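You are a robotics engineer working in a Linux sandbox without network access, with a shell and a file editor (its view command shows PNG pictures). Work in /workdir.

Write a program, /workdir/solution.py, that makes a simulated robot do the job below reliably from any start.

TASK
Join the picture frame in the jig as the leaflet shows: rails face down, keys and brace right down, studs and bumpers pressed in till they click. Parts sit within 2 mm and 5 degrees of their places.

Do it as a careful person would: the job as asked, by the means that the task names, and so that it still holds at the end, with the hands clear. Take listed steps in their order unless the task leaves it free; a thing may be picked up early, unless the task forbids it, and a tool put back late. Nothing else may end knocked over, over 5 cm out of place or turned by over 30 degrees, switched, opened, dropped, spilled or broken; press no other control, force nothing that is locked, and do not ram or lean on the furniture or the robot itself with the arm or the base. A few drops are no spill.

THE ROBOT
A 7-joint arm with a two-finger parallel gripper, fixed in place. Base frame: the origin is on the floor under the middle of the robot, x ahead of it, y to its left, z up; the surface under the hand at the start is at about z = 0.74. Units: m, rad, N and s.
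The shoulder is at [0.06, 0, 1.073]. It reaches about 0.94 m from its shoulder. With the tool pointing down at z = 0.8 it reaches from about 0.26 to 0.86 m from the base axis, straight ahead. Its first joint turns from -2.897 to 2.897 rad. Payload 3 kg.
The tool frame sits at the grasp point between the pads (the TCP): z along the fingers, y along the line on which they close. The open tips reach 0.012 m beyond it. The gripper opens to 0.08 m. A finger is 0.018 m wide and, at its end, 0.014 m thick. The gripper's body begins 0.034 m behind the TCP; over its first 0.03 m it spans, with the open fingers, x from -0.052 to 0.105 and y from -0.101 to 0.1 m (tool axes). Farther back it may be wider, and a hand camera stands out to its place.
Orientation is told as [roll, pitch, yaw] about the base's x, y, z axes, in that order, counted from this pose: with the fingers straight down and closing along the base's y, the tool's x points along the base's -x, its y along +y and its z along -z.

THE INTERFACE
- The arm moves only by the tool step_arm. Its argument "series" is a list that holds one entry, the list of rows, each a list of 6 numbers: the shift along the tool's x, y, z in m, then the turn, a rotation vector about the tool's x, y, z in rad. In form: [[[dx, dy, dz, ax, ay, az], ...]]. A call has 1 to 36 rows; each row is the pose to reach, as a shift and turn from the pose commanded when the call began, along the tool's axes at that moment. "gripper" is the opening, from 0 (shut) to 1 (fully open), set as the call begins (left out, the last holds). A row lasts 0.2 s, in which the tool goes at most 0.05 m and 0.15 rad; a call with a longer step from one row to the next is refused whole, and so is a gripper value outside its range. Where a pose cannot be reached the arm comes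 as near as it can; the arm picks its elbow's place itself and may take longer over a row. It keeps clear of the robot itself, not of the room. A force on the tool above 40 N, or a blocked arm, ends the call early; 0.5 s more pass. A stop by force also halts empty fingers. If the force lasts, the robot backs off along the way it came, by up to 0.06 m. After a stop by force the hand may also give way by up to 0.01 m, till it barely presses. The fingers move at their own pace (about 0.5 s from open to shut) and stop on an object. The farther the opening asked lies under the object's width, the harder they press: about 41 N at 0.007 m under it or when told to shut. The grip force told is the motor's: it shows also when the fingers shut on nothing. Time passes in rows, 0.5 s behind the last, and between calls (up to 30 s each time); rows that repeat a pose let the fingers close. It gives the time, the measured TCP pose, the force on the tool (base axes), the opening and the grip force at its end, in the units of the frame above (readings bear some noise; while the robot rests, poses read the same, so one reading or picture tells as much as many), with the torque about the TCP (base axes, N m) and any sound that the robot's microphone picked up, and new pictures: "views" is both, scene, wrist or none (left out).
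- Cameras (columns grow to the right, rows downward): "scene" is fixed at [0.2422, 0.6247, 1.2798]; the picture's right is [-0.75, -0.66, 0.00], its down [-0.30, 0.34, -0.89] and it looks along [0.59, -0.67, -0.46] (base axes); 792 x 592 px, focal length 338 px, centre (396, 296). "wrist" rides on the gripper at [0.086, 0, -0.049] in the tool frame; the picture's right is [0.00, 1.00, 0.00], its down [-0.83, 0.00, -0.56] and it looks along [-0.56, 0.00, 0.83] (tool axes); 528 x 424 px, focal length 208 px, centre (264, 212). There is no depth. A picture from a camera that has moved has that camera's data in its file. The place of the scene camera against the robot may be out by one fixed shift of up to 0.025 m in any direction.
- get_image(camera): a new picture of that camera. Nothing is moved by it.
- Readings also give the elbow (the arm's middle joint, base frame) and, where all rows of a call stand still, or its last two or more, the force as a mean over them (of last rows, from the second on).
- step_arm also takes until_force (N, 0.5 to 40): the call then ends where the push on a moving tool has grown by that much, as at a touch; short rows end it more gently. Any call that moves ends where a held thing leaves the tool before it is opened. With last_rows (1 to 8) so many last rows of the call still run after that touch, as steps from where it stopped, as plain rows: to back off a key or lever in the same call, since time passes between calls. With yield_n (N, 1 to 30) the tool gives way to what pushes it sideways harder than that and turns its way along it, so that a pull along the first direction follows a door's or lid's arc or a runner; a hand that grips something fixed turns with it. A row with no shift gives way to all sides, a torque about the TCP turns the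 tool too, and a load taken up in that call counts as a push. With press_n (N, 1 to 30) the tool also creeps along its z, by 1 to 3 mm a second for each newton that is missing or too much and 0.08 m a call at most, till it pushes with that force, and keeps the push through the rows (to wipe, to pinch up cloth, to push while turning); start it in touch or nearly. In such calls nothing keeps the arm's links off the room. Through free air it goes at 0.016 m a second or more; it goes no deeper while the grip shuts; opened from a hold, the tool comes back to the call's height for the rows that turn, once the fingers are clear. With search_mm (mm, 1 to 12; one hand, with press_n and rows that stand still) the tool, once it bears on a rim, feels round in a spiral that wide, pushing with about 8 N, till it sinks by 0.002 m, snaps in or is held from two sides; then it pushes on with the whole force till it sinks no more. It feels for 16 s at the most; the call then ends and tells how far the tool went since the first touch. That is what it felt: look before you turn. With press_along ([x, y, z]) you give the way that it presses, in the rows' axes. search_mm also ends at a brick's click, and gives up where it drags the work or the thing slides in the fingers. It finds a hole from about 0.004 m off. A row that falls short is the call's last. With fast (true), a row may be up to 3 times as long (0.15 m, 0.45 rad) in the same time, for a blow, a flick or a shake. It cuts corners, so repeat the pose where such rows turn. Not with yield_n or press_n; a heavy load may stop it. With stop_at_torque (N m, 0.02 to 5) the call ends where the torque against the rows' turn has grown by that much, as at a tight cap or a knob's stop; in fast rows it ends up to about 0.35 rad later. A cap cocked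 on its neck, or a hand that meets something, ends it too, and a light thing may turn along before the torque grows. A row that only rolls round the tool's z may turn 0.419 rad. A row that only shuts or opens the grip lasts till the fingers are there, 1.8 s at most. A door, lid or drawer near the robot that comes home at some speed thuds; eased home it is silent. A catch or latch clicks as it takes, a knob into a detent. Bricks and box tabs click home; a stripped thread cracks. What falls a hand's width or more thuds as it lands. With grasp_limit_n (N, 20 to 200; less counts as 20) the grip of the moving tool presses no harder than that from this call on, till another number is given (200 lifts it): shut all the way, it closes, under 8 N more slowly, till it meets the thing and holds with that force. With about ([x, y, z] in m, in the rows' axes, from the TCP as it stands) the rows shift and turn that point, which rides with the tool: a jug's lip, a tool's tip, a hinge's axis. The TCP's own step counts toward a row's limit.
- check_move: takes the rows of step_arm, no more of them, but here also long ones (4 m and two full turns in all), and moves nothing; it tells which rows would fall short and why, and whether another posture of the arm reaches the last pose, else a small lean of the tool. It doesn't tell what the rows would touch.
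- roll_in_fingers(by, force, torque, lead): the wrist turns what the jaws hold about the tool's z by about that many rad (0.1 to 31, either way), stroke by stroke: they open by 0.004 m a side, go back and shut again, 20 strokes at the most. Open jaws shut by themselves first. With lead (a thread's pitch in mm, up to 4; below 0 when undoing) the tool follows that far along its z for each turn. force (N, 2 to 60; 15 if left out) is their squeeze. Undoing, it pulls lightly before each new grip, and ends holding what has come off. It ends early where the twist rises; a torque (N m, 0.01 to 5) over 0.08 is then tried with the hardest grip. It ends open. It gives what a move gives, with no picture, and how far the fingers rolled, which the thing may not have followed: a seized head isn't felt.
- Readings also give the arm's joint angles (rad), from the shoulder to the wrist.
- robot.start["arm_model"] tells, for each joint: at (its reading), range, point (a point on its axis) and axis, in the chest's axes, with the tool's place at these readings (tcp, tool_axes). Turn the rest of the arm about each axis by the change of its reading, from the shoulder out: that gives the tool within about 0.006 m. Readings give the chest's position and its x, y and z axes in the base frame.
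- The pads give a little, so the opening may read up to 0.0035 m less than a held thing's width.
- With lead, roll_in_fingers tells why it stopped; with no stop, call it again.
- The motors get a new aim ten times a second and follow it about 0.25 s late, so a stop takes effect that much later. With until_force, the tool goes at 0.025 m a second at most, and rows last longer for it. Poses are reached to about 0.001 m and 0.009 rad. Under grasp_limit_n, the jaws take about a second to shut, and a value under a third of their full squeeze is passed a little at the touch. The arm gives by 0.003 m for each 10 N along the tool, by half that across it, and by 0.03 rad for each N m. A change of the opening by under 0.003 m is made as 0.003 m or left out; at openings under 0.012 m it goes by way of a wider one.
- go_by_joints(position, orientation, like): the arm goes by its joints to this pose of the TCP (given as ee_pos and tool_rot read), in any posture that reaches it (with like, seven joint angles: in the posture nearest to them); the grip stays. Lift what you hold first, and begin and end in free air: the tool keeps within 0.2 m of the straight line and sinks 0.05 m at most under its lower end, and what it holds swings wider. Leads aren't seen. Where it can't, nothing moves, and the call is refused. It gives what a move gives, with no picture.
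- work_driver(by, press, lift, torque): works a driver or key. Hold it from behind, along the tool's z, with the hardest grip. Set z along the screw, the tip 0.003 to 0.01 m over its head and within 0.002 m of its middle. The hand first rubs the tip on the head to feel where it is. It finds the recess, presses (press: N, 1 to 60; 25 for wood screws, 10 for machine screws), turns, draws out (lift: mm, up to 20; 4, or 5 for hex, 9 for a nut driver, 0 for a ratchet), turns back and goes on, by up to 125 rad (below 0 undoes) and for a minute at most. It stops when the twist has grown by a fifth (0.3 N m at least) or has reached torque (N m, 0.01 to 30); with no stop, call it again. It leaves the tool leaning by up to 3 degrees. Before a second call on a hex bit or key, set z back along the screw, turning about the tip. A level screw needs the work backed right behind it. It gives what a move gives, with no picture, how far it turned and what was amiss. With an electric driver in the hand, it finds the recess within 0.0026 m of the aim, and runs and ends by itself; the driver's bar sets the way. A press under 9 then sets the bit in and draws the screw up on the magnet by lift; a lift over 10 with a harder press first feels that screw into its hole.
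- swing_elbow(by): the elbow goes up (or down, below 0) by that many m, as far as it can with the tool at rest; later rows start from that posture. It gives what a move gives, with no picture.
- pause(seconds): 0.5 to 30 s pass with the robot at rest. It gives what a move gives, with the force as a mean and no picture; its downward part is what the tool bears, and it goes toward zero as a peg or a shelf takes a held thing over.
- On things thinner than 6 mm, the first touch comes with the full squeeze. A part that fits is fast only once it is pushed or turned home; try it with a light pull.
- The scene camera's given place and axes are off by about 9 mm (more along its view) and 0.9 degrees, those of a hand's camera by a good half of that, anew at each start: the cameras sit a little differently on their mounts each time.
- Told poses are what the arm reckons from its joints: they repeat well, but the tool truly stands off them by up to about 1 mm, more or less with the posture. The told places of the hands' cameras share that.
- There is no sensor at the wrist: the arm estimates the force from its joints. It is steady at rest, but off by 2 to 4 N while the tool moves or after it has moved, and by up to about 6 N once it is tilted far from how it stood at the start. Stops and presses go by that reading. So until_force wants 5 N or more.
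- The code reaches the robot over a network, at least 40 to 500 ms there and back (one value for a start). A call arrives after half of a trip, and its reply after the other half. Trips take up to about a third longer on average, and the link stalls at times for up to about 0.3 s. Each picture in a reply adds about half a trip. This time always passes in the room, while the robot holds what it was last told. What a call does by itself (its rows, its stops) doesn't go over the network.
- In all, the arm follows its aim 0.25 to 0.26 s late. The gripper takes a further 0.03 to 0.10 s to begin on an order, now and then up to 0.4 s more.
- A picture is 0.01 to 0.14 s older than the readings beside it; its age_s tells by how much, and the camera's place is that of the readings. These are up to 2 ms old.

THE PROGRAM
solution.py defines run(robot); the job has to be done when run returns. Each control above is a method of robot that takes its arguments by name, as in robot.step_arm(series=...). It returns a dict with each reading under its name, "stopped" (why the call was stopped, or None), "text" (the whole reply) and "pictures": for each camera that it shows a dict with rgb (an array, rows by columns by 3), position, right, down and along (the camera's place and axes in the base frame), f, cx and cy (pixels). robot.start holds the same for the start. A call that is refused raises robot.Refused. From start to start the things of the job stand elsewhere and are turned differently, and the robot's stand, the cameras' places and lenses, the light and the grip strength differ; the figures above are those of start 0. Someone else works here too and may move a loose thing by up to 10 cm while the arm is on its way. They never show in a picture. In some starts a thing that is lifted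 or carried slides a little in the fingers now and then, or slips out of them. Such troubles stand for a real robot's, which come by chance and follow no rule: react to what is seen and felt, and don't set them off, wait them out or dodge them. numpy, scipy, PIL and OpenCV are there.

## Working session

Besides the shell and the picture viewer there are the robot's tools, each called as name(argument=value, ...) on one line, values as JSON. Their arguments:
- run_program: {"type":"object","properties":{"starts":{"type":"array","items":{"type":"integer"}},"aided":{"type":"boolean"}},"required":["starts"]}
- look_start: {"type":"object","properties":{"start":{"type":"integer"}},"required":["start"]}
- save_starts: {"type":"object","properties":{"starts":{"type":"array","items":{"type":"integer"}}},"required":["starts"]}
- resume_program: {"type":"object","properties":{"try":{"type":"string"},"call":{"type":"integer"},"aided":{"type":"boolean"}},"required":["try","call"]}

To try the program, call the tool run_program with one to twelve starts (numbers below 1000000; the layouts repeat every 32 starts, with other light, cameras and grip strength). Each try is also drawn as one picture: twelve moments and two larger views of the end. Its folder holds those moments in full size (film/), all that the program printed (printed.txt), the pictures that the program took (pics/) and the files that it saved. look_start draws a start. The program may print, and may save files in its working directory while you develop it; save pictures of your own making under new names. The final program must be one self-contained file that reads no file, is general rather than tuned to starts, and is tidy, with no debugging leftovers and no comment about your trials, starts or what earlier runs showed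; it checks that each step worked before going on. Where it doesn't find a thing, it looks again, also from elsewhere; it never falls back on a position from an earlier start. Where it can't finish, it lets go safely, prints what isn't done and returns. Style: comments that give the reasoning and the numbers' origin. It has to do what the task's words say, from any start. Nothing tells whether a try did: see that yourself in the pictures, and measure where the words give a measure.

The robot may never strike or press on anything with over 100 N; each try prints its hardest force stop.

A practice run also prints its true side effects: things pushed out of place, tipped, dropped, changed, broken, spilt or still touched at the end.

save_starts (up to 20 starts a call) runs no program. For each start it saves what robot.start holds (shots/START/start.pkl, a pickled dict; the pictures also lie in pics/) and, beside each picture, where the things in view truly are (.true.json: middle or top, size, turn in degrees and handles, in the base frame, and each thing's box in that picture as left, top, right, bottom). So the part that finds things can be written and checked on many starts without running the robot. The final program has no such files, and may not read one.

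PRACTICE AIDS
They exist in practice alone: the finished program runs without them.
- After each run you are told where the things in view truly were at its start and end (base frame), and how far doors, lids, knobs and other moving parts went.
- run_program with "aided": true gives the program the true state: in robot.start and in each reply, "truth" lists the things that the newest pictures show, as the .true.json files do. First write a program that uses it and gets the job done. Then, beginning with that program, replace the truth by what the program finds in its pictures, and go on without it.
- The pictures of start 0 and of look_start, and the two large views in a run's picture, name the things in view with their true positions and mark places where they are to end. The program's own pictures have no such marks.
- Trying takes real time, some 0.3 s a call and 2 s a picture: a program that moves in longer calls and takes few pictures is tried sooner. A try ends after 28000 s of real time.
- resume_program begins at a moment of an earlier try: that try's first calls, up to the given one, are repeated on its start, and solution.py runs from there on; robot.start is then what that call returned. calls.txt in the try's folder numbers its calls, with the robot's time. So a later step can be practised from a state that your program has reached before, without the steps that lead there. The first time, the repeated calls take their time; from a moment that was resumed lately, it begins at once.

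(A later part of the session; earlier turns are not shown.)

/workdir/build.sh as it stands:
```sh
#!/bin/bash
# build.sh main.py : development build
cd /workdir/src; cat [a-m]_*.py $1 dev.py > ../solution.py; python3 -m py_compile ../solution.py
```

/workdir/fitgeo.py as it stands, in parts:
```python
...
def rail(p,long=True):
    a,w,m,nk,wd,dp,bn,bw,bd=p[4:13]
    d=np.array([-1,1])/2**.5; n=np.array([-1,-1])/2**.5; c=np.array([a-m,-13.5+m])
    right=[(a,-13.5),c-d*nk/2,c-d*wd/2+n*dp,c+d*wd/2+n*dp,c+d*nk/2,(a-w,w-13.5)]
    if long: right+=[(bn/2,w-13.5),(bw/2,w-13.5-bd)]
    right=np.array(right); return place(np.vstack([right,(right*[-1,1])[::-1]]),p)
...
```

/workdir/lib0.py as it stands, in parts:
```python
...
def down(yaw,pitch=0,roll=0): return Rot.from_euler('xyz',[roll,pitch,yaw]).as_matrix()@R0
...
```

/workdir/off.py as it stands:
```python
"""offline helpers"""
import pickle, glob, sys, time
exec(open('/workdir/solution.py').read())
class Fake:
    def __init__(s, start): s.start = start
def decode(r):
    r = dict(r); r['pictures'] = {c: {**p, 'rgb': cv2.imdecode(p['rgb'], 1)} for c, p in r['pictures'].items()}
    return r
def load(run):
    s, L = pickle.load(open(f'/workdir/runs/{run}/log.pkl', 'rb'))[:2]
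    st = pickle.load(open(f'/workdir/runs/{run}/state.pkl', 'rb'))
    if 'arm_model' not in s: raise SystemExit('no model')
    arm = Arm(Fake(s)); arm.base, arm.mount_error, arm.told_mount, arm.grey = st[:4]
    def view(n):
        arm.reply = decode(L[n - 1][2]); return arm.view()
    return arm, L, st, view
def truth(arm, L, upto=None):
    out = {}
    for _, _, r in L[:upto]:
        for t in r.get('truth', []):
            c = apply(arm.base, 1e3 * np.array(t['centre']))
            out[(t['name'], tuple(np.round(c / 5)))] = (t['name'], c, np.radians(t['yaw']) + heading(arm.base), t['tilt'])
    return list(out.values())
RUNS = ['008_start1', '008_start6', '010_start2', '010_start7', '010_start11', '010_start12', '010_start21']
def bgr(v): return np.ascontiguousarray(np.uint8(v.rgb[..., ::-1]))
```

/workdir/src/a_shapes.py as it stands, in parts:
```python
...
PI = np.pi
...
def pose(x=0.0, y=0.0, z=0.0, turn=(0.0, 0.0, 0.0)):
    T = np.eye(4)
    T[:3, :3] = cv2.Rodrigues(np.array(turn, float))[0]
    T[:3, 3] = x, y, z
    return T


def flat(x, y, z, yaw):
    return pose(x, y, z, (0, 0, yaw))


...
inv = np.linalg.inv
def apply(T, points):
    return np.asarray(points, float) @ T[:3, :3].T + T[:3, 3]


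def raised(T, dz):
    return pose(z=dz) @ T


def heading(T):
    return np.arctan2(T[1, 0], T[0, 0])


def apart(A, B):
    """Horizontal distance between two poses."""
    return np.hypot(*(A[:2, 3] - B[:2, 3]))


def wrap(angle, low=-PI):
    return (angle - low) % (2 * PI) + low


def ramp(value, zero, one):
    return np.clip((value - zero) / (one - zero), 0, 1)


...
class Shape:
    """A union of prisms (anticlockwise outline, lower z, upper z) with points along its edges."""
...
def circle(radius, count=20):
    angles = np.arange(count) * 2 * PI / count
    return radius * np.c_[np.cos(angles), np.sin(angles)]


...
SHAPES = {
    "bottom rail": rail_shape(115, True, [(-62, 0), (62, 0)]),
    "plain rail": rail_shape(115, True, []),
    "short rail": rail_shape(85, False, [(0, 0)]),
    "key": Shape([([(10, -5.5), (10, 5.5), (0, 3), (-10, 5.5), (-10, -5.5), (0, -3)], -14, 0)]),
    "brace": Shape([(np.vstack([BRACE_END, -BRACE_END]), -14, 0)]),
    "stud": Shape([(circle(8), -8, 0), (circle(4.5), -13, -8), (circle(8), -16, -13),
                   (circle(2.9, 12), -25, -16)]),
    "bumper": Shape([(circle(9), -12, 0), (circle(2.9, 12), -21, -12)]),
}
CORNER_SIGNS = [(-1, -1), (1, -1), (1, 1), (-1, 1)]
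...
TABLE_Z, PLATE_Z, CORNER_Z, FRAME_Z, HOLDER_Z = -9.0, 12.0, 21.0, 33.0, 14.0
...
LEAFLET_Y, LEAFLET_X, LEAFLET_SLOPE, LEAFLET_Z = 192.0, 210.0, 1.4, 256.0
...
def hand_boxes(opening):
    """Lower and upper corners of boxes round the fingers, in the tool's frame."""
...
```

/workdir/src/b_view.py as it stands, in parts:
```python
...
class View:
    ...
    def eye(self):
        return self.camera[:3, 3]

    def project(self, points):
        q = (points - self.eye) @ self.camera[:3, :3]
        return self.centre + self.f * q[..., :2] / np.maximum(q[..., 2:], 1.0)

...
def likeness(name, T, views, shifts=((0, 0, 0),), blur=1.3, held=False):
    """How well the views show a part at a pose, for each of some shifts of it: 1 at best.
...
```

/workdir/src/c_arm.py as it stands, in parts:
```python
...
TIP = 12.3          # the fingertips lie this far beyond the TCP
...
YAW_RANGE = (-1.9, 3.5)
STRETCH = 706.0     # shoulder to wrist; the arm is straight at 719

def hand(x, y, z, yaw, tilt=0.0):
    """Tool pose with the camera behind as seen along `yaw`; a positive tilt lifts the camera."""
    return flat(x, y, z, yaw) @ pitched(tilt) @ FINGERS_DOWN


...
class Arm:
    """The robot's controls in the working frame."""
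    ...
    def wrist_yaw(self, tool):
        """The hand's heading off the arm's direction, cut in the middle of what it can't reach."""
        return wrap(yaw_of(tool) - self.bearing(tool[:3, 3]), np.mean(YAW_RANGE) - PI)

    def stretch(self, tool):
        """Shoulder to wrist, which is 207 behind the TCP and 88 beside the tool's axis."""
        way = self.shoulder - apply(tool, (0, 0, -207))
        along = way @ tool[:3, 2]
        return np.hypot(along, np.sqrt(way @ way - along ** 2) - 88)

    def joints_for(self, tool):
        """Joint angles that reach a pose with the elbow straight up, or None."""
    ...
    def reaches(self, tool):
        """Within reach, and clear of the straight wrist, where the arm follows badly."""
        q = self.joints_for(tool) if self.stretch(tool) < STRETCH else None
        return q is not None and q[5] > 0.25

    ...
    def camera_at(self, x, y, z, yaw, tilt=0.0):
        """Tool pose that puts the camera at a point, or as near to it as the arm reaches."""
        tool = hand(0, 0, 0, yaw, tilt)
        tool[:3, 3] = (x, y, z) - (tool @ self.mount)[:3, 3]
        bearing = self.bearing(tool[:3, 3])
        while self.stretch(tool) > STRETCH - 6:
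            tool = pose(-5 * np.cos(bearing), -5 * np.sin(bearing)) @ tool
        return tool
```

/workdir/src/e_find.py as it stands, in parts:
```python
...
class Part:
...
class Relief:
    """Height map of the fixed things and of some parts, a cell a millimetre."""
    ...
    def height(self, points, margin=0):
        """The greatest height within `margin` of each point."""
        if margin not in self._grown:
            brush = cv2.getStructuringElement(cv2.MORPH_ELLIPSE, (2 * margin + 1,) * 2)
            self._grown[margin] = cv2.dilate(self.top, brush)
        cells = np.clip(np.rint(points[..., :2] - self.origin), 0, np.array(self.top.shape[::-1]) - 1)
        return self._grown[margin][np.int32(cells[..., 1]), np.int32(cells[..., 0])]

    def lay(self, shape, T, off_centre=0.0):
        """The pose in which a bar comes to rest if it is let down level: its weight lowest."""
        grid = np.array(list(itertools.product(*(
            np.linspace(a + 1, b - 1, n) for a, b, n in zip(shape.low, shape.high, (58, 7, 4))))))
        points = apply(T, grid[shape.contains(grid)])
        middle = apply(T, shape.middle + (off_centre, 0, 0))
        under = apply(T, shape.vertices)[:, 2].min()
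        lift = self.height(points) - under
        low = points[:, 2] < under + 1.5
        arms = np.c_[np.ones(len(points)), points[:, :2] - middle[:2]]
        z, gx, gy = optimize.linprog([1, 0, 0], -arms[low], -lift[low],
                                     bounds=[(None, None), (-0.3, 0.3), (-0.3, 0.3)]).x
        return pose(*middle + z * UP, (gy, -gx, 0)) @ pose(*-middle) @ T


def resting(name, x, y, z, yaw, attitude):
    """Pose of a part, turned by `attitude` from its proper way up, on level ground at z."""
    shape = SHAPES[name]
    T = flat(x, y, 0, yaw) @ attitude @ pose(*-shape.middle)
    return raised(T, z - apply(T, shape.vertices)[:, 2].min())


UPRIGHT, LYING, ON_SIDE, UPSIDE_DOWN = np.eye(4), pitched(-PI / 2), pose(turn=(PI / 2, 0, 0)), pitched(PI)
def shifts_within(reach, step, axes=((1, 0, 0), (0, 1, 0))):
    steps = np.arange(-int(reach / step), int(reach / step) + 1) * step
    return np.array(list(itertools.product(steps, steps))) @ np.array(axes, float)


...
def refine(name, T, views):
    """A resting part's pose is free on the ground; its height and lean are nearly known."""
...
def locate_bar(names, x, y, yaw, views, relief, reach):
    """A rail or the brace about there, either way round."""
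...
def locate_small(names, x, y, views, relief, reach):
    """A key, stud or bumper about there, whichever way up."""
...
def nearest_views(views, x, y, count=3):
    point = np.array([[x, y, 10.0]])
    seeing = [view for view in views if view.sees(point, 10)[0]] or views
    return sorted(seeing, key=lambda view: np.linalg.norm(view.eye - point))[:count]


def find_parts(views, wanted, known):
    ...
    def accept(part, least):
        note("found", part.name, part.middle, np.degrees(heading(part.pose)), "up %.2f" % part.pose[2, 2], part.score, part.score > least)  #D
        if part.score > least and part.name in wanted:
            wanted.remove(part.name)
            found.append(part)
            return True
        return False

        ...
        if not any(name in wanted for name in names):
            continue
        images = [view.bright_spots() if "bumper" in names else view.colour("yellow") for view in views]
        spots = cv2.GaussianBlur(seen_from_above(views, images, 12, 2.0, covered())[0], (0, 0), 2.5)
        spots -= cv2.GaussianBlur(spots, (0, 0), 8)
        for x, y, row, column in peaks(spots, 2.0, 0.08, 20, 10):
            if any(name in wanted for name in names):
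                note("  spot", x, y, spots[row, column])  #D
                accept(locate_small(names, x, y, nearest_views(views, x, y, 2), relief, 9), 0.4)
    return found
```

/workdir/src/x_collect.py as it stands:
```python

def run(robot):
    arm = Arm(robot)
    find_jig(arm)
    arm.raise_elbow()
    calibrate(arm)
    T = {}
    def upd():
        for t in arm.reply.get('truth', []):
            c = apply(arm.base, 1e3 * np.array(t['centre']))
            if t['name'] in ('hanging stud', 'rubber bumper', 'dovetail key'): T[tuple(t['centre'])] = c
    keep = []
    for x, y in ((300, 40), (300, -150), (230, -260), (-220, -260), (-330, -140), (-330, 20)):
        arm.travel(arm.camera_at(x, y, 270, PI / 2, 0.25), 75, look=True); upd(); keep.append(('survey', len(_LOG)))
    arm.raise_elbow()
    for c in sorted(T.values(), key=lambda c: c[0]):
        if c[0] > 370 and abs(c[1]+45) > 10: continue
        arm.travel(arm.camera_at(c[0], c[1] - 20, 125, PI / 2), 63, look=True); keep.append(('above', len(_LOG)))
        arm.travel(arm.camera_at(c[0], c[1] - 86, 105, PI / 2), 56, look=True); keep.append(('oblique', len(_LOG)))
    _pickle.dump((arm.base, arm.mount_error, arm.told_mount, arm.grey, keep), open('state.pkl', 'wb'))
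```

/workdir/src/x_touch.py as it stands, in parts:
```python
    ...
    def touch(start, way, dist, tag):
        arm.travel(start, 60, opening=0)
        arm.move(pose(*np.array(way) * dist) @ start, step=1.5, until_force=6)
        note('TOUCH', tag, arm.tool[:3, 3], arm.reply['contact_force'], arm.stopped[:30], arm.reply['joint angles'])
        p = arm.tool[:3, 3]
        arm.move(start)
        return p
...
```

View /tmp/m.png

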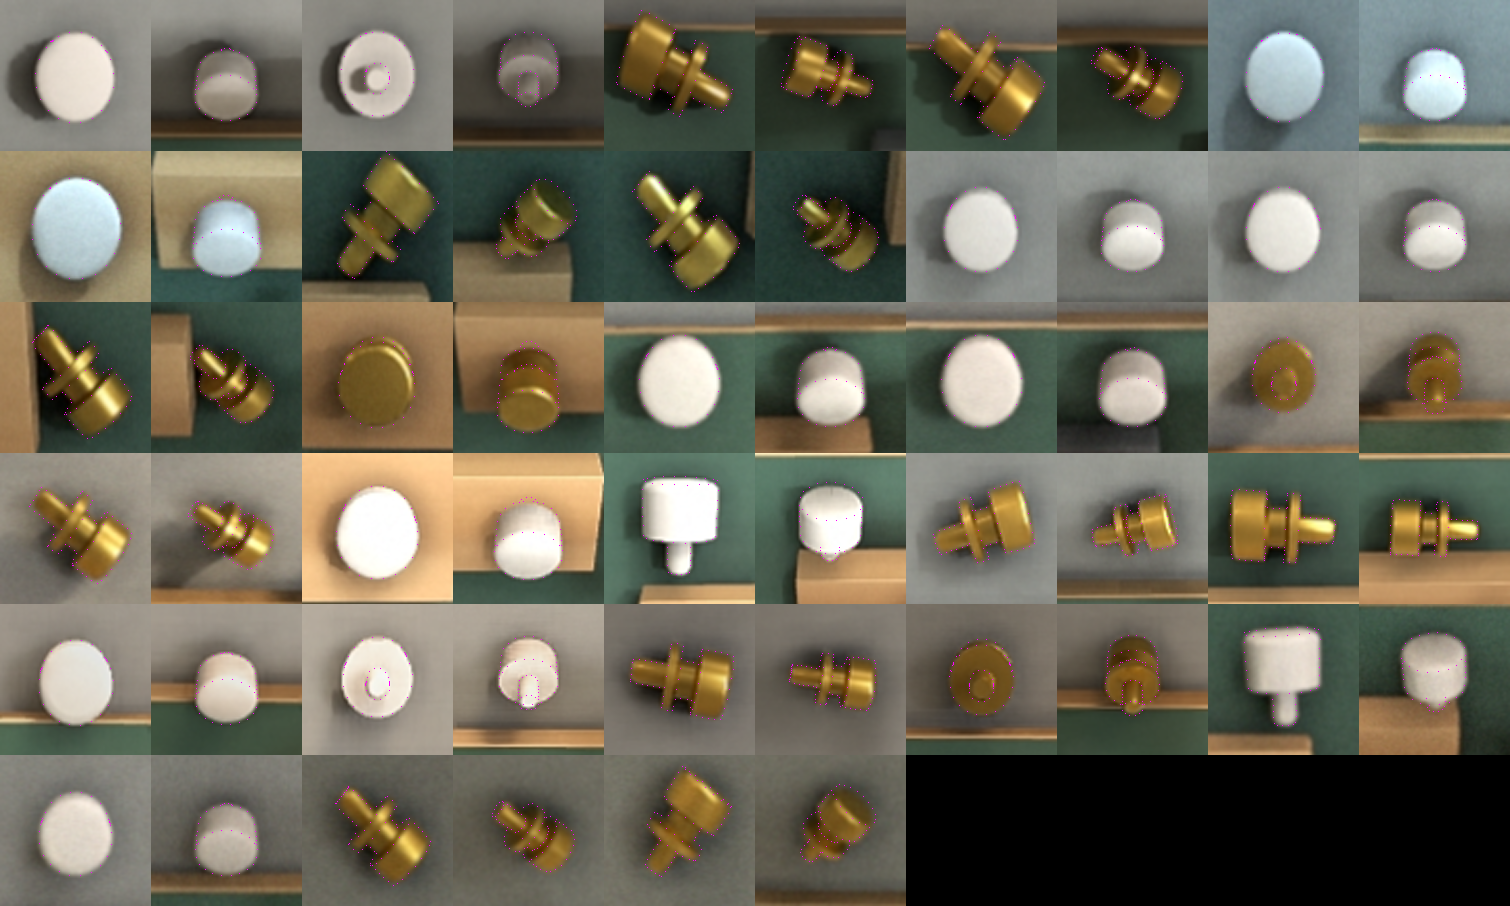

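```bash
cd /workdir && cat > t_dims.py <<'E'
exec(open('/workdir/off.py').read())
note=lambda *a: None
data={'stud':[],'bumper':[]}
for run in RUNS:
    arm,L,st,view=load(run); tr=truth(arm,L)
    K=[n for tag,n in st[4] if tag!='survey']; rel=Relief([])
    for a,b in zip(K[::2],K[1::2]):
        vs=[view(a),view(b)]
        aim=vs[1].eye[:2]+(0,86)
        name,c,yaw,tilt=min(tr,key=lambda t:np.hypot(*(t[1][:2]-aim)))
        if 'key' in name: continue
        n='bumper' if 'bump' in name else 'stud'
        p=locate_small((n,),c[0],c[1],vs,rel,5); data[n].append((p.pose,vs))
def stud(d): return Shape([(circle(d[0]), -d[1], 0), (circle(d[2]), -d[3], -d[1]), (circle(d[4]), -d[5], -d[3]),(circle(d[6], 12), -d[7], -d[5])])
def bumper(d): return Shape([(circle(d[0]), -d[1], 0), (circle(d[2], 12), -d[3], -d[1])])
for n,f,d in (('stud',stud,[8,8,4.5,13,8,16,2.9,25]),('bumper',bumper,[9,12,2.9,21])):
    d=np.array(d,float)
    def sc(d):
        SHAPES[n]=f(d); return np.mean([likeness(n,T,vs,shifts_within(0.5,0.5,[T[:3,2],(0,0,0)])[::3],blur=1.0).max() for T,vs in data[n]])
    best=sc(d); print(n,best)
    for it in range(3):
        for i in range(len(d)):
            for s in (-0.3,0.3):
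                while True:
                    e=d.copy(); e[i]+=s; v=sc(e)
                    if v>best: best,d=v,e
                    else: break
        SHAPES[n]=f(d); data[n]=[(refine(n,T,vs),vs) for T,vs in data[n]]; best=sc(d)
        print(n,np.round(d,1),round(best,3))
# holes
for run in RUNS[2:]:
    arm,L,st,view=load(run); tr=truth(arm,L)
    vs=[view(n) for tag,n in st[4] if tag=='survey'][4:]
    name,c,yaw,tilt=[t for t in tr if 'bottom' in t[0]][0]
    p=locate_bar(('plain rail','bottom rail'),c[0],c[1],yaw,vs,Relief([]),8)
    o=[]
    for v in vs:
        for h in (-62,62):
            g=shifts_within(6,0.25)+(h,0,0); uv=np.float32(v.project(apply(p.pose,g)))
            l=cv2.remap(v.rgb[...,1],uv[None],None,cv2.INTER_LINEAR)[0]; w=np.clip(np.median(l)*0.9-l,0,None); o.append(np.round((g*w[:,None]).sum(0)[:2]/w.sum(),1))
    print(run,*o)
E
python3 t_dims.py
```

```text
stud 0.4899414914669436
stud [ 7.7  7.7  4.2 13.3  7.7 16.   2.9 24.1] 0.553
stud [ 7.4  7.7  4.2 13.3  7.7 16.   2.9 24.1] 0.551
stud [ 7.4  7.7  4.5 13.3  7.7 16.   2.9 24.1] 0.553
bumper 0.7475343067773289
bumper [ 9.  11.7  2.6 20.1] 0.763
bumper [ 9.  11.4  2.9 19.8] 0.771
bumper [ 9.  11.4  2.9 19.8] 0.771
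010_start2 [-62.4  -0.3] [61.5 -0.4] [-62.1  -0.4] [62.  -0.3]
010_start7 [-62.1  -0.3] [61.7 -0.8] [-62.   0.] [61.9 -0.4]
010_start11 [-64.4   4.8] [62.  -0.1] [-61.7  -0.1] [62.3  0.1]
010_start12 [-62.2  -0.2] [61.7  0.1] [-61.9  -0. ] [62.   0.1]
010_start21 [-62.3   4.6] [63.1 -0.1] [-61.7   0.1] [62.2  0.3]
```

```bash
cd /workdir && python3 - <<'E'
s=open('src/a_shapes.py').read()
s=s.replace('''Shape([(circle(8), -8, 0), (circle(4.5), -13, -8), (circle(8), -16, -13),
                   (circle(2.9, 12), -25, -16)])''','''Shape([(circle(7.8), -7.8, 0), (circle(4.4), -13.3, -7.8), (circle(7.8), -16, -13.3),
                   (circle(2.8, 12), -24.6, -16)])''')
s=s.replace('''Shape([(circle(9), -12, 0), (circle(2.9, 12), -21, -12)])''','''Shape([(circle(9), -11.6, 0), (circle(2.8, 12), -20.6, -11.6)])''')
s+='''

def box_points(low, high, spacing):
    """Points over the faces of a box."""
    grid = np.array(list(itertools.product(*(np.linspace(a, b, int(abs(b - a) / spacing) + 2)
                                             for a, b in zip(low, high)))))
    return grid[np.any((grid == low) | (grid == high), 1)]


FINGER = np.vstack([box_points(low, high, spacing)
                    for (low, high), spacing in zip(hand_boxes(0)[3:6], (2.5, 5, 6))])
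# The gripper's body, the housing behind it, the camera and the wrist.  The sizes are those
# given, with the corners that come down first on a tilted hand.
HAND_BODY = np.vstack([box_points(*box) for box in (
    ((-24, -101, -44), (24, 101, -34), 8), ((-52, -101, -60), (-24, 101, -45), 9),
    ((60, -16, -60), (97, 16, -49), 8), ((97, -16, -75), (106, 16, -60), 8),
    ((-55, -101, -100), (35, 101, -75), 25), ((-75, -75, -260), (75, 75, -120), 40))])
'''
open('src/a_shapes.py','w').write(s)

s=open('src/e_find.py').read()
s=s.replace('''    def lay(self, shape, T, off_centre=0.0):''','''    def clears(self, points, margin, gap):
        return np.all(self.height(points, margin) < points[:, 2] - gap)

    def room(self, tool, opening):
        """How many mm the fingers have to spare sideways; 0 if any of the hand would touch."""
        body = apply(tool, HAND_BODY)
        if not self.clears(body, 5, 2) or near_leaflet(body, 0):
            return 0
        finger = FINGER + (0, opening / 2, 0)
        fingers = apply(tool, np.vstack([finger, finger * (1, -1, 1)]))
        return next((margin for margin in (5, 3, 2, 1) if self.clears(fingers, margin, 0.8)), 0)

    def lay(self, shape, T, off_centre=0.0):''')
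s=s.replace('''def resting(name''','''def near_leaflet(points, margin):
    x, y, z = points.T
    face = np.minimum(TABLE_Z + (y + margin / 5 - LEAFLET_Y) * LEAFLET_SLOPE, LEAFLET_Z)
    return np.any((np.abs(x) < LEAFLET_X + 5 + margin) & (z < face + 5))


def resting(name''')
s=s.replace('''                accept(locate_small(names, x, y, nearest_views(views, x, y, 2), relief, 9), 0.4)
''','''                part = locate_small(names, x, y, nearest_views(views, x, y, 2), relief, 9)
                # Glinting brass shows no clean edges from afar, unlike the matt keys.
                if part.name == "key" and part.score < 0.5:
                    part = Part("stud", resting("stud", x, y, relief.height(part.middle), 0, UPRIGHT), 0.2)
                accept(part, 0.1 if part.name == "stud" else 0.45)
''')
open('src/e_find.py','w').write(s)
E
cat > src/f_plan.py <<'E'


# ---------------------------------------------------------------- choosing a hold

class Seat:
    """Where a part belongs.  It is let go `proud` mm above that, and then pressed home."""

    def __init__(self, name, T, proud):
        self.name, self.pose, self.proud, self.part = name, T, proud, None

    @property
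    def entry(self):
        return raised(self.pose, self.proud)


def all_seats():
    """The seats in the leaflet's order; the rail with two holes lies toward the reader."""
    return ([Seat("bottom rail", flat(0, -71.5, FRAME_Z, 0), 0),
             Seat("plain rail", flat(0, 71.5, FRAME_Z, PI), 0)]
            + [Seat("short rail", flat(101.5 * side, 0, FRAME_Z, side * PI / 2), 0) for side in (-1, 1)]
            + [Seat("key", flat(99 * sx, 69 * sy, FRAME_Z, -sx * sy * PI / 4), 8) for sx, sy in CORNER_SIGNS]
            + [Seat("brace", flat(0, 0, FRAME_Z, PI / 2), 8)]
            + [Seat("stud", flat(101.5 * side, 0, FRAME_Z + 16, 0), 4) for side in (-1, 1)]
            + [Seat("bumper", flat(62 * side, -71.5, FRAME_Z + 11.6, 0), 4) for side in (-1, 1)])


def symmetries(name):
    if SHAPES[name].round:
        return [flat(0, 0, 0, k * PI / 12) for k in range(24)]
    if "rail" in name:
        return [np.eye(4)]
    return [over @ flat(0, 0, 0, turn) for turn in (0, PI)
            for over in (np.eye(4), pose(z=-14, turn=(PI, 0, 0)))]


class Hold:
    """A pose of the tool for taking a part, with the opening on the way down."""

    def __init__(self, part, tool, width, cost):
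        self.tool, self.width, self.cost, self.opening = tool, width, cost, None
        self.held = inv(tool) @ part.pose


def tip_drop(tilt):
    """How far the fingers' lowest corner lies under the TCP."""
    return TIP * np.cos(tilt) + 9 * abs(np.sin(tilt))


def bar_holds(part):
    """Across a rail or the brace; off-centre or tilted only for room or reach."""
    width, half = (22, 70) if part.name == "brace" else (27, part.shape.high[0])
    # The brace is held shallow so that it can enter its pockets while held.
    depths = ((6.5, 0), (11, 0.5)) if part.name == "brace" else ((11, 0),)
    for offset in np.arange(-60, 61, 10):
        # The pads stay clear of the mitres and of the pocket in the middle of a long rail.
        if abs(offset) > half - (30 if part.name == "brace" else 40) or (half > 100 and abs(offset) < 16):
            continue
        for yaw, tilt, (depth, extra) in itertools.product((0, PI), (0, 0.25, -0.25, 0.5, -0.45, 0.7), depths):
            tool = part.pose @ hand(offset, 0, tip_drop(tilt) - depth, yaw, tilt)
            yield Hold(part, tool, width, abs(offset) / 40 + 5 * abs(tilt) + extra)


def small_holds(part):
    """Holds on a key, stud or bumper.  One that lies is taken with the hand tilted by about
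    45 degrees, so that tilting the other way brings it upright."""
    T, shape = part.pose, part.shape
    points, axis = apply(T, shape.vertices), T[:3, 2]
    standing = abs(axis[2]) > 0.7
    low, spot = points[:, 2].min() + 1.5, part.middle
    if standing and shape.round:
        ways = [(k * PI / 12, 0) for k in range(12)]
        low = max(low, points[:, 2].max() - 9) if axis[2] > 0 else low
    elif standing:
        ways = [(heading(T), 0), (heading(T) + PI / 2, 3)]
        low = points[:, 2].max() - 6.5
    else:
        ways = [(np.arctan2(axis[1], axis[0]) + PI / 2, 0), (np.arctan2(axis[1], axis[0]), 3)]
    for (way, extra), flip in itertools.product(ways, (-PI / 2, PI / 2)):
        width = np.ptp(points[:, :2] @ (np.cos(way), np.sin(way)))
        for tilt in (0, 0.35, -0.35, -0.52, 0.6, 0.79, 0.87):
            aim = spot
            if shape.round and not standing and not extra:
                # Held by the head, near its top, so that the pin stands out beyond the pads.
                aim = apply(T, (0, 0, -2 if abs(tilt) > 0.5 else -6))
            tool = hand(0, 0, low + tip_drop(tilt), way + flip, tilt)
            tool[:2, 3] = aim[:2] - 3.3 * tool[:2, 2]
            yield Hold(part, tool, width, extra + abs(tilt) * (4 if standing and axis[2] > 0 else 0.5))


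class Planner:
    """Finds poses of the hand that touch nothing and that the arm reaches."""

    def __init__(self, arm, others):
        self.arm, self.others, self.relief = arm, others, Relief(others)

    def strain(self, tool):
        """A cost for poses that are near the arm's limits or near the leaflet, which may shift."""
        return (2 * ramp(self.arm.stretch(tool), STRETCH - 25, STRETCH)
                + 0.15 * abs(self.arm.wrist_yaw(tool) - 0.3)
                + 1.5 * near_leaflet(apply(tool, HAND_BODY), 100))

    def picks(self, part):
        """The holds for which there is room, the best first."""
        relief, found = Relief(self.others + [part]), []
        for hold in (bar_holds if part.shape.high[0] > 50 else small_holds)(part):
            if self.arm.stretch(hold.tool) > STRETCH or not self.relief.room(hold.tool, hold.width + 1):
                continue
            room, play = max((relief.room(hold.tool, hold.width + 2 * play), play) for play in (2, 3, 4.5, 7))
            if room:
                hold.opening = hold.width + 2 * play
                hold.cost += 4 / room + self.strain(hold.tool)
                found.append(hold)
        return sorted(found, key=lambda hold: hold.cost)

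    def delivery(self, name, held, width, target):
        """The best (cost, symmetry) for bringing a held part to a target, or None."""
        options = []
        for symmetry in symmetries(name):
            tool = target @ symmetry @ inv(held)
            if tool[2, 2] < -0.48 and abs(tool[2, 1]) < 0.15:
                room = self.relief.room(tool, width + 6)
                if room:
                    # Tilted toward the robot or sideways, the wrist stays well bent.
                    bearing = self.arm.bearing(tool[:3, 3])
                    outward = tool[:2, 2] @ (np.cos(bearing), np.sin(bearing))
                    cost = 2 / room + self.strain(tool) + 3 * max(outward, 0) + 2 * (1 + tool[2, 2])
                    options.append((cost, tool, symmetry))
        for cost, tool, symmetry in sorted(options, key=lambda option: option[0]):
            if self.arm.reaches(tool):
                return cost, symmetry
        return None

    def direct(self, part, seat):
        """The best hold with which a part can go straight to its seat, or None."""
        best, least = None, np.inf
        for hold in self.picks(part):
            if hold.cost > least:
                break
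            # Only the pads on a key's flat ends set its heading.
            if part.name == "key" and abs(hold.held[1, 0]) < 0.9:
                continue
            way = self.delivery(part.name, hold.held, hold.width, seat.entry)
            if way and hold.cost + way[0] < least and self.arm.reaches(hold.tool):
                best, least = hold, hold.cost + way[0]
        return best

    def settled_tilt(self, name, held):
        """The hand's tilt at which a held part is nearest to how it should be laid down, and
        how far off that is: studs and bumpers lying, the rest flat."""
        def off(tilt):
            upright = abs((hand(0, 0, 0, 0, tilt) @ held)[2, 2])
            return np.arcsin(min(upright, 1)) if SHAPES[name].round else np.arccos(min(upright, 1))

        tilt = min(np.arange(-0.52, 0.88, 0.02), key=off)
        return tilt, off(tilt)

    def rest_stop(self, name, held, width, seat, near):
        """A pose of the tool for laying a held part on free board, from where it can go on."""
        tilt, shape = self.settled_tilt(name, held)[0], SHAPES[name]
        spots = [(side * x, y) for side in (-1, 1) for x in (200, 250, 300, 350) for y in (-20, 30, 80)]
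        spots += [(x, -230) for x in (-250, -150, 0, 150, 250)]
        for x, y in sorted(spots, key=lambda s: np.hypot(s[0] - near[0], s[1] - near[1]) + 99 * (s[1] < -99)):
            ground = self.relief.height(np.array([x, y]))
            if ground > 0 or self.relief.height(np.array([x, y]), 28) > ground:
                continue
            for yaw in sorted(np.arange(8) * PI / 4, key=lambda a: abs(wrap(a - PI / 2))):
                tool = hand(0, 0, 0, yaw, tilt)
                points = apply(tool @ held, shape.vertices)
                z = ground + max(0.3 - points[:, 2].min(), 1.5 + tip_drop(tilt))
                tool[:3, 3] = *((x, y) - apply(tool @ held, shape.middle)[:2]), z
                T = tool @ held
                if shape.round:
                    laid = resting(name, x, y, ground, np.arctan2(-T[1, 2], -T[0, 2]), LYING)
                else:
                    laid = resting(name, x, y, ground, heading(T), UPRIGHT)
                under = self.relief.height(apply(laid, shape.points), 5)
                if (np.all(under == ground) and self.relief.room(tool, width + 14) >= 3
                        and self.arm.reaches(tool) and self.direct(Part(name, laid), seat)):
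                    return tool, laid
        return None

    def indirect(self, part, seat):
        """The best hold for first laying a part down elsewhere or another way up, or None."""
        holds = self.picks(part)
        for hold in holds:
            hold.cost += 6 * self.settled_tilt(part.name, hold.held)[1]
        for hold in sorted(holds, key=lambda hold: hold.cost):
            if self.arm.reaches(hold.tool):
                return hold
        return None
E
./build.sh x_collect.py
cat > t_plan.py <<'E'
exec(open('/workdir/off.py').read())
import json
NM={'bottom rail':'bottom rail','plain rail':'plain rail','short rail':'short rail','dovetail key':'key','pine brace':'brace','hanging stud':'stud','rubber bumper':'bumper'}
def layout(s):
    th={}
    for c in ('scene','wrist'):
        for x in json.load(open(f'shots/{s}/pics/000_{c}.true.json'))['things']: th.setdefault((x['name'],tuple(x['centre'])),x)
    th=list(th.values()); j=[x for x in th if x['name']=='corner jig']; keys=[x for x in th if x['name']=='dovetail key']
    if j: J=flat(*1e3*np.array(j[0]['centre'][:2]),749.3,np.radians(j[0]['yaw']))
    elif len(keys)==4: J=flat(*1e3*np.mean([k['centre'][:2] for k in keys],0),749.3,np.radians(keys[0]['yaw']))@pose(-385,20)
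    else: return None,None
    arm=Arm(Fake(pickle.load(open(f'shots/{s}/start.pkl','rb')))); arm.base=inv(J); parts=[]; rel=Relief([])
    for x in th:
        if x['name'] not in NM: continue
        n=NM[x['name']]; c=apply(arm.base,1e3*np.array(x['centre'])); yaw=np.radians(x['yaw'])-heading(J)
        if 'rail' in n or n=='brace': T=rel.lay(SHAPES[n],resting(n,c[0],c[1],0,yaw+(PI/2 if n=='brace' else 0),UPRIGHT))
        else:
            z=float(np.round(1e3*x['foot_top_z'][0]-749)); T=resting(n,c[0],c[1],z,yaw,UPRIGHT if x['tilt']<10 else UPSIDE_DOWN if x['tilt']>170 else LYING)
        parts.append(Part(n,T))
    return arm,parts
def tl(T): return '%d/%d'%(np.degrees(np.arcsin(-T[2,0]*-1)),np.degrees(arm.wrist_yaw(T)))
for s in map(int,sys.argv[1:]) if len(sys.argv)>1 else range(32):
    arm,loose=layout(s)
    if not arm: continue
    placed=[]; o=''; t=time.time()
    for seat in all_seats():
        c=[p for p in loose if p.name==seat.name]
        if not c: placed.append(Part(seat.name,seat.pose)); continue
        p=min(c,key=lambda p:apart(p.pose,seat.pose)); loose.remove(p)
        pl=Planner(arm,loose+placed); h=pl.direct(p,seat)
        if h:
            S=pl.delivery(p.name,h.held,h.width,seat.entry)[1]
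            if h.cost>3 or abs(h.tool[2,0])>0.2: o+=' %s[%.1f p%.0f %s>%s]'%(p.name[:3],h.cost,(h.opening-h.width)/2,tl(h.tool),tl(seat.entry@S@inv(h.held)))
        else:
            h=pl.indirect(p,seat)
            r=h and pl.rest_stop(p.name,h.held,h.width,seat,p.middle)
            o+=' %s{%s}'%(p.name[:3],'NONE' if not h else tl(h.tool)+'>'+(tl(r[0])+'@%d,%d'%tuple(r[0][:2,3]) if r else 'NOSTOP'))
        placed.append(Part(seat.name,seat.pose))
    print(s,'%.0fs'%(time.time()-t),o,flush=True)
E
python3 t_plan.py
```

```text
0 2s  stu{NONE} stu{0/-27>0/29@300,-13} bum[2.2 p7 20/13>20/24]
1 2s  stu{0/66>0/-32@204,-15} stu[1.2 p7 -29/84>60/-85] bum{49/136>-29/-71@-253,-23}
2 2s  bra{NONE} stu{NONE} bum[2.2 p7 20/10>20/22] bum[2.2 p7 20/16>20/20]
3 1s  stu{NONE} stu{20/-10>-8/17@250,-22}
4 1s  key[2.2 p7 -20/27>-20/-38] bra[5.5 p7 -25/-34>-25/178] stu{NONE} stu{NONE}
5 1s  key[2.2 p7 -20/27>-20/-38] stu{NONE} stu{NONE}
6 2s  stu{NONE} stu{0/-9>49/117@245,-20} bum[2.2 p7 20/13>20/16]
7 3s  key[2.2 p7 -20/27>-20/-38] stu{-29/37>49/105@-352,-22} stu{NONE}
8 2s  key[2.2 p7 -20/27>-20/-38] stu{NONE} stu{0/28>0/-66@293,-20}
9 2s  key[2.9 p7 -29/30>-29/-34] key[2.2 p7 -20/32>-20/40] bra[5.3 p7 -25/68>-25/183] stu{NONE} stu{0/-36>12/-20@250,-19}
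11 1s  stu{NONE} stu{NONE} bum{NONE}
12 2s  stu{NONE} stu{-29/37>49/-65@253,-20} bum{49/112>-29/16@-146,-233} bum[2.2 p7 20/16>20/23]
13 2s  bum[2.2 p7 20/12>20/19]
14 2s  stu{NONE} bum[2.2 p7 20/22>20/11] bum[2.2 p7 20/10>20/17]
15 1s  bra[6.1 p7 28/-113>28/2] stu{NONE}
16 1s  bot[3.3 p7 14/144>14/81] stu[1.1 p7 -29/39>60/90] stu{NONE}
17 1s  bot[4.7 p7 14/140>14/73] sho[2.7 p7 14/152>14/-17] stu{NONE} stu{NONE}
18 2s  key[3.7 p7 -20/38>-20/154] key[2.3 p7 -20/40>-20/47] stu{NONE} stu{0/-9>22/-53@302,-19} bum[2.5 p7 20/-96>20/22] bum[2.2 p7 20/19>20/23]
19 2s  stu{0/6>0/103@206,-19} stu{NONE}
20 2s  key[2.2 p7 -20/27>-20/-38] stu{NONE} stu{0/62>-28/119@252,-230} bum{49/128>-29/24@-146,-233}
21 2s  stu{NONE} stu{NONE} bum[2.2 p7 20/11>20/10] bum{NONE}
22 2s  stu{NONE} stu{0/19>49/119@245,-19} bum[2.2 p7 20/10>20/17]
23 2s  stu{NONE} stu{0/55>-29/71@252,-22}
24 1s  bra[3.7 p7 14/-117>14/2] stu{NONE} stu{NONE}
25 2s  stu{0/21>0/-22@204,-15} stu{NONE} bum[2.2 p7 20/15>20/24]
26 2s  key{NONE} key[2.6 p7 -20/35>-20/44] bra[2.8 p7 -14/27>-14/187] stu{0/-43>0/29@150,-236} stu{NONE}
27 2s  key[2.2 p7 -20/35>-20/150] bra{NONE} stu{NONE} stu{0/72>-29/-56@297,-20} bum[2.2 p7 20/17>20/23] bum[2.2 p7 20/20>20/15]
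28 1s  bot[4.6 p7 17/116>14/82] key[2.2 p7 -20/27>-20/-38] stu{NONE} stu{NONE}
29 2s  key[3.7 p7 -20/38>-20/154] key[2.3 p7 -20/40>-20/47] bra{NONE} stu{NONE} stu{0/-17>0/37@300,-26} bum[2.2 p7 20/19>20/23]
30 2s  stu{NONE} stu[1.6 p7 45/160>-44/89] bum[2.2 p7 20/23>20/14]
31 2s  stu{20/-23>-29/54@253,-23} stu{0/-70>0/193@300,-13} bum[2.3 p7 -20/51>-20/98]
```

```bash
cd /workdir && python3 - <<'E'
s=open('src/c_arm.py').read()
s=s.replace('''        """Within reach, and clear of the straight wrist, where the arm follows badly."""''','''        """Within reach and, if tilted, clear of the straight wrist, where the arm follows badly."""''')
s=s.replace("return q is not None and q[5] > 0.25","return q is not None and (q[5] > 0.25 or tool[2, 2] < -0.98)")
s=s.replace("STRETCH = 706.0 ","STRETCH = 713.0 ").replace("while self.stretch(tool) > STRETCH - 6:","while self.stretch(tool) > STRETCH - 12:")
open('src/c_arm.py','w').write(s)
s=open('src/f_plan.py').read()
s=s.replace("(2 * ramp(self.arm.stretch(tool), STRETCH - 25, STRETCH)","(3 * ramp(self.arm.stretch(tool), STRETCH - 16, STRETCH)")
s=s.replace("(4 if standing and axis[2] > 0 else 0.5)","(6 if axis[2] > 0.7 else 0.5)")
open('src/f_plan.py','w').write(s)
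E
./build.sh x_collect.py; python3 t_plan.py
```

```text
0 2s  stu{NONE} stu{0/-27>0/29@300,-13}
1 2s  stu{0/66>0/-32@204,-15} stu[1.2 p7 -29/84>60/-70] bum{49/136>-29/-71@-253,-23}
2 2s  bra[7.2 p7 28/-112>28/2] stu{NONE}
3 2s  stu{NONE} stu{0/-10>-28/152@252,-17}
4 1s  key[2.9 p7 -20/27>-20/-38] bra[4.9 p7 -25/-34>-25/178] stu{NONE} stu{NONE}
5 1s  key[2.9 p7 -20/27>-20/-38] stu{NONE} stu{NONE}
6 2s  stu{NONE} stu{0/-9>49/117@245,-20}
7 3s  key[2.9 p7 -20/27>-20/-38] stu{-29/37>49/105@-352,-22} stu{NONE}
8 1s  key[2.9 p7 -20/27>-20/-38] stu{NONE} stu{0/28>0/-66@293,-20}
9 2s  key[3.0 p7 -20/30>-20/-34] bra[5.0 p7 14/-110>14/3] stu{NONE} stu{0/-36>12/-20@250,-19}
11 1s  stu{NONE} stu{NONE} bum{NONE}
12 2s  stu{NONE} stu{-29/37>49/-65@253,-20} bum{49/112>-29/16@-146,-233}
13 2s 
14 1s  stu{NONE}
15 1s  bra[5.1 p7 28/-112>28/2] stu{NONE}
16 1s  stu[1.1 p7 -29/39>60/75] stu{NONE}
17 1s  bot[3.9 p7 14/140>14/73] stu{NONE} stu{NONE}
18 1s  key[3.3 p7 -20/38>-20/154] stu{NONE} stu{0/-9>22/-53@302,-19} bum[3.2 p7 20/-96>20/22]
19 2s  stu{0/6>0/103@206,-19} stu{NONE}
20 2s  key[2.9 p7 -20/27>-20/-38] stu{NONE} stu{0/62>-28/200@250,-17} bum{49/128>-29/24@-146,-233}
21 1s  stu{NONE} stu{NONE} bum{NONE}
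22 1s  stu{NONE} stu{0/19>49/119@245,-19}
23 2s  stu{NONE} stu{0/55>-29/71@252,-22}
24 1s  bra[2.8 p7 14/-119>14/2] stu{NONE} stu{NONE}
25 2s  stu{0/21>0/-22@204,-15} stu{NONE}
26 2s  key[6.0 p7 -29/33>-29/-30] key[2.9 p7 -20/35>-20/44] bra[2.3 p7 -14/27>-14/187] stu{0/-43>0/29@150,-236} stu{NONE}
27 2s  key[2.9 p7 -20/35>-20/150] bra{NONE} stu{NONE} stu{0/72>-29/-56@297,-20}
28 1s  bot[3.6 p7 17/118>14/85] key[2.9 p7 -20/27>-20/-38] stu{NONE} stu{NONE}
29 1s  key[3.3 p7 -20/38>-20/154] bra{NONE} stu{NONE} stu{0/-17>0/37@300,-26}
30 1s  stu{NONE} stu[1.6 p7 45/160>-44/89]
31 2s  stu{0/-23>-29/53@252,-22} stu{0/-70>0/193@300,-13} bum[3.0 p7 -20/51>-20/98]
```

```bash
cd /workdir && cat > /tmp/dbg.py <<'E'
import sys; sys.argv=['x']
exec(open('/workdir/t_plan.py').read().split('for s in map')[0])
arm,loose=layout(4)
for p in [p for p in loose if p.name=='stud']:
    print(p.middle, p.pose[:3,2])
    rel=Relief([p]); 
    for h in list(small_holds(p))[:7]:
        f=FINGER+(0,h.width/2+4,0); f=apply(h.tool,np.vstack([f,f*(1,-1,1)])); b=apply(h.tool,HAND_BODY)
        print(np.round(h.tool[:3,3],1),round(h.width,1),rel.room(h.tool,h.width+8),(f[:,2]-rel.height(f,1)).min(),(b[:,2]-rel.height(b,5)).min(),arm.reaches(h.tool))
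E
python3 /tmp/dbg.py
```

```text
[ 176.7766953  -101.82337649    7.8       ] [ 5.59192903e-01 -8.29037573e-01  6.12323400e-17]
[ 180.3 -107.    13.8] 15.6 0 -12.5 32.19999961853027 False
[ 180.9 -108.    16.1] 15.6 0 -12.5 25.84948949300187 True
[ 179.7 -106.1   16.1] 15.6 0 -12.5 15.520871566975629 False
[ 181.6 -109.    16.6] 15.6 0 -12.499999999999998 -1.028136416008893 False
[ 183.6 -111.9   16.7] 15.6 0 -12.5 17.243401869392578 True
[ 183.8 -112.3   16.6] 15.6 0 -12.5 9.432739028434415 True
[ 183.9 -112.5   16.3] 15.6 0 -12.499999999999998 5.582416864755359 True
[337.99704141 -86.2670273    7.8       ] [ 9.39692621e-01 -3.42020143e-01  6.12323400e-17]
[343.9 -88.4  13.8] 15.6 0 -10.5 32.19999961853027 True
[345.  -88.8  16.1] 15.6 0 -10.5 27.84948949300187 True
[342.9 -88.   16.1] 15.6 0 -8.185439799675702 17.44598401663495 True
[346.1 -89.2  16.6] 15.6 0 -10.499999999999998 -3.028136416008893 False
[349.4 -90.4  16.7] 15.6 0 -10.5 12.512104378338044 True
[349.9 -90.6  16.6] 15.6 0 -10.5 -0.7148541270840063 True
[350.  -90.7  16.3] 15.6 0 -10.499999999999998 -6.417583135244641 True
```

```bash
cd /workdir && python3 - <<'E'
s=open('src/f_plan.py').read()
i=s.index('def bar_holds'); j=s.index('class Planner')
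s=s[:i]+'''def bar_holds(part):
    """Across a rail or the brace; off-centre, tilted or rolled only for room or reach."""
    brace, half = part.name == "brace", part.shape.high[0]
    width = 22 if brace else 27
    # The brace is held shallow so that it can enter its pockets while held.
    grips = [(6.5, 0, 0), (11, 0, 0.5)] if brace else [(11, 0, 0)]
    grips += [(min(11, -part.shape.low[2] - 1.3 - (width / 2 + 18) * np.sin(roll)), side * roll, 4 + 15 * roll)
              for roll in (0.14, 0.2, 0.26) for side in (-1, 1)]
    for offset in np.arange(-60, 61, 10):
        # The pads stay clear of the mitres and of the pocket in the middle of a long rail.
        if abs(offset) > half - (30 if brace else 40) or (half > 100 and abs(offset) < 16):
            continue
        for yaw, tilt, (depth, roll, extra) in itertools.product((0, PI), (0, 0.25, -0.25, 0.5, -0.45, 0.7), grips):
            if not roll or abs(tilt) < 0.3:
                tool = pose(offset, 0, -depth, (roll, 0, 0)) @ hand(0, 0, tip_drop(tilt), yaw, tilt)
                yield Hold(part, part.pose @ tool, width, abs(offset) / 40 + 5 * abs(tilt) + extra, not roll)


def small_holds(part):
    """Holds on a key, stud or bumper.  One that lies is taken with the hand tilted by about
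    45 degrees, so that tilting the other way brings it upright."""
    T, shape = part.pose, part.shape
    points, axis = apply(T, shape.vertices), T[:3, 2]
    standing, low = abs(axis[2]) > 0.7, points[:, 2].min() + 1.5
    # Each way of closing the fingers, and whether it leaves the part's pose in them certain.
    if standing and shape.round:
        ways = [(k * PI / 12, True) for k in range(12)]
        low = max(low, points[:, 2].max() - 9) if axis[2] > 0 else low
    elif standing:
        ways = [(heading(T) + turn, turn == 0) for turn in (0, 0.3, -0.3, PI / 2)]
        low = points[:, 2].max() - 6.5
    else:
        across = np.arctan2(axis[1], axis[0]) + PI / 2
        ways = [(across + turn, turn == 0) for turn in (0, 0.28, -0.28, 0.55, -0.55, 1.3, -1.3, PI / 2)]
    for (way, sure), flip in itertools.product(ways, (-PI / 2, PI / 2)):
        closing, along = (np.array([np.cos(a), np.sin(a)]) for a in (way, way + flip))
        span = points[:, :2] @ closing
        grips = [(tilt, 0) for tilt in (0, 0.35, -0.35, -0.52, 0.6, 0.79, 0.87)]
        for tilt, offset in grips if sure else grips[:3] + [(0, 4), (0, -4)]:
            aim = part.middle
            if shape.round and not standing and abs(closing @ axis[:2]) < 0.7:
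                # With a tilt it is held near its top, so that the pin stands out beyond the pads.
                aim = apply(T, (0, 0, -2 if abs(tilt) > 0.5 else -7))
            tool = hand(0, 0, low + tip_drop(tilt), way + flip, tilt)
            tool[:2, 3] = ((span.max() + span.min()) / 2 * closing + (aim[:2] @ along + offset) * along
                           - 3.3 * tool[:2, 2])
            cost = abs(offset) / 3 + abs(tilt) * (0.5 if sure and axis[2] < 0.7 else 6)
            yield Hold(part, tool, np.ptp(span), cost if sure else cost + 1.5 + np.ptp(span) / 10, sure)


'''+s[j:]
s=s.replace('''    def __init__(self, part, tool, width, cost):
        self.tool, self.width, self.cost, self.opening = tool, width, cost, None
''','''    def __init__(self, part, tool, width, cost, sure):
        self.tool, self.width, self.cost, self.sure, self.opening = tool, width, cost, sure, None
''')
s=s.replace('''            # Only the pads on a key's flat ends set its heading.
            if part.name == "key" and abs(hold.held[1, 0]) < 0.9:
                continue
            way = self.delivery(part.name, hold.held, hold.width, seat.entry)
''','''            way = hold.sure and self.delivery(part.name, hold.held, hold.width, seat.entry)
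''')
s=s.replace('''"""A pose of the tool for taking a part, with the opening on the way down."""''','''"""A pose of the tool for taking a part, with the opening on the way down.  One that is not
    `sure` may turn the part as the fingers close, and serves only to lay it elsewhere."""''')
open('src/f_plan.py','w').write(s)
E
./build.sh x_collect.py; python3 t_plan.py
```

```text
0 3s  stu{NONE} stu{0/-27>0/29@300,-14}
1 3s  stu{0/66>0/-32@203,-16} stu[1.2 p7 -29/84>60/-70] bum{49/136>-29/-71@-253,-23}
2 3s  bra[7.2 p7 28/-112>28/2] stu{NONE}
3 3s  stu{NONE} stu{0/5>0/17@249,-20}
4 4s  key[2.9 p7 -20/27>-20/-38] bra[4.9 p7 -25/-34>-25/178] stu{0/-55>0/16@200,-20} stu{0/-64>0/110@248,-18}
5 2s  key[2.9 p7 -20/27>-20/-38] stu{NONE} stu{NONE}
6 4s  stu{0/32>0/-21@201,-20} stu{0/-24>0/-57@300,-20}
7 5s  key[2.9 p7 -20/27>-20/-38] stu{-29/37>49/105@-352,-22} stu{NONE}
8 3s  key[2.9 p7 -20/27>-20/-38] stu{NONE} stu{0/28>0/-66@294,-20}
9 4s  key[3.0 p7 -20/30>-20/-34] bra[5.0 p7 14/-110>14/3] stu{NONE} stu{0/-36>12/-20@250,-19}
11 3s  stu{NONE} stu{NONE} bum{NONE}
12 4s  stu{NONE} stu{-29/37>49/-65@253,-20} bum{49/112>-29/16@-146,-233}
13 3s 
14 3s  stu{0/31>0/-12@201,-20}
15 3s  bra[5.1 p7 28/-112>28/2] stu{NONE}
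16 3s  stu[1.1 p7 -29/39>60/75] stu{0/12>0/109@295,-17}
17 3s  bot[3.9 p7 14/140>14/73] stu{0/3>0/-82@200,-17} stu{0/22>0/-77@254,-19}
18 3s  key[3.3 p7 -20/38>-20/154] stu{NONE} stu{0/-9>8/-53@300,-19} bum[3.2 p7 20/-96>20/22]
19 4s  stu{0/6>0/103@205,-19} stu{0/-49>0/-23@299,-19}
20 3s  key[2.9 p7 -20/27>-20/-38] stu{NONE} stu{0/47>0/-69@249,-20} bum{49/128>-29/24@-146,-233}
21 3s  stu{NONE} stu{NONE} bum{NONE}
22 4s  stu{NONE} stu{0/34>0/168@299,-19}
23 4s  stu{NONE} stu{0/-34>0/29@300,-14}
24 4s  bra[2.8 p7 14/-119>14/2] stu{NONE} stu{0/-55>0/164@301,-15}
25 4s  stu{0/21>0/-23@203,-16} stu{NONE}
26 3s  key[6.0 p7 -29/33>-29/-30] key[2.9 p7 -20/35>-20/44] bra[2.3 p7 -14/27>-14/187] stu{0/-43>0/29@149,-235} stu{NONE}
27 5s  key[2.9 p7 -20/35>-20/150] bra{0/95>0/29@300,79} stu{0/28>0/164@255,-12} stu{0/-48>0/33@297,-15}
28 3s  bot[3.6 p7 17/118>14/85] key[2.9 p7 -20/27>-20/-38] stu{NONE} stu{NONE}
29 4s  key[3.3 p7 -20/38>-20/154] bra{-14/74>-14/34@299,39} stu{NONE} stu{0/-17>0/37@300,-25}
30 4s  stu{NONE} stu[1.6 p7 45/160>-44/89]
31 4s  stu{0/-23>-29/53@252,-22} stu{0/-70>0/193@299,-14} bum[3.0 p7 -20/51>-20/98]
```

```bash
cd /workdir && sed -i 's/layout(4)/layout(21)/' /tmp/dbg.py && cat >> /tmp/dbg.py <<'E'
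    pl=Planner(arm,[q for q in loose if q is not p]); print(len(pl.picks(p)), [(q.name,np.round(q.middle)) for q in loose if q.name=='stud'])
    print(arm.joints_for(list(small_holds(p))[0].tool))
E
python3 /tmp/dbg.py
```

```text
[ 259.  -197.    -2.2] [-6.69130606e-01 -7.43144825e-01  6.12323400e-17]
[ 255.5 -200.9    3.8] 15.6 0 0.5 32.20000009536743 True
[ 254.7 -201.8    6.1] 15.6 0 0.5 33.65468659286168 False
[ 256.2 -200.1    6.1] 15.6 0 0.5 15.849489493001872 True
[ 253.2 -203.4    6.6] 15.6 0 0.5 0.9718635839911052 True
[ 250.9 -206.     6.7] 15.6 0 0.5 23.512104378338044 False
[ 250.5 -206.4    6.6] 15.6 0 0.5 10.285145872915994 False
[ 250.4 -206.5    6.3] 15.6 0 0.5000000000000018 4.582416864755359 False
0 [('stud', array([ 259., -197.,   -2.])), ('stud', array([ 331., -179.,   -2.]))]
[-6.00231185e-01  4.03546092e-01  0.00000000e+00  2.61594617e+00
 -5.57129829e-05  1.22040455e-01 -3.00883879e+00]
[ 331.  -179.    -2.2] [-8.19152044e-01  5.73576436e-01  6.12323400e-17]
[ 326.7 -176.     3.8] 15.6 0 0.5000000000000018 25.799999999999997 True
[ 325.7 -175.3    6.1] 15.6 0 0.5000000000000018 17.84948949300187 True
[ 327.6 -176.6    6.1] 15.6 0 0.5000000000000018 17.84948949300187 True
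[ 323.9 -174.     6.6] 15.6 0 -0.674137828961145 9.971863583991107 True
[ 321.  -172.     6.7] 15.6 0 0.5000000000000018 0.5121043783380479 True
[ 320.6 -171.7    6.6] 15.6 0 0.5000000000000036 -12.714854127084003 True
[ 320.5 -171.6    6.3] 15.6 0 0.3502443608690182 -18.41758313524464 True
0 [('stud', array([ 259., -197.,   -2.])), ('stud', array([ 331., -179.,   -2.]))]
[-6.93378503e-01  4.86407002e-01  0.00000000e+00  2.41635134e+00
 -3.84361661e-06  2.38769414e-01 -1.65340108e+00]
```

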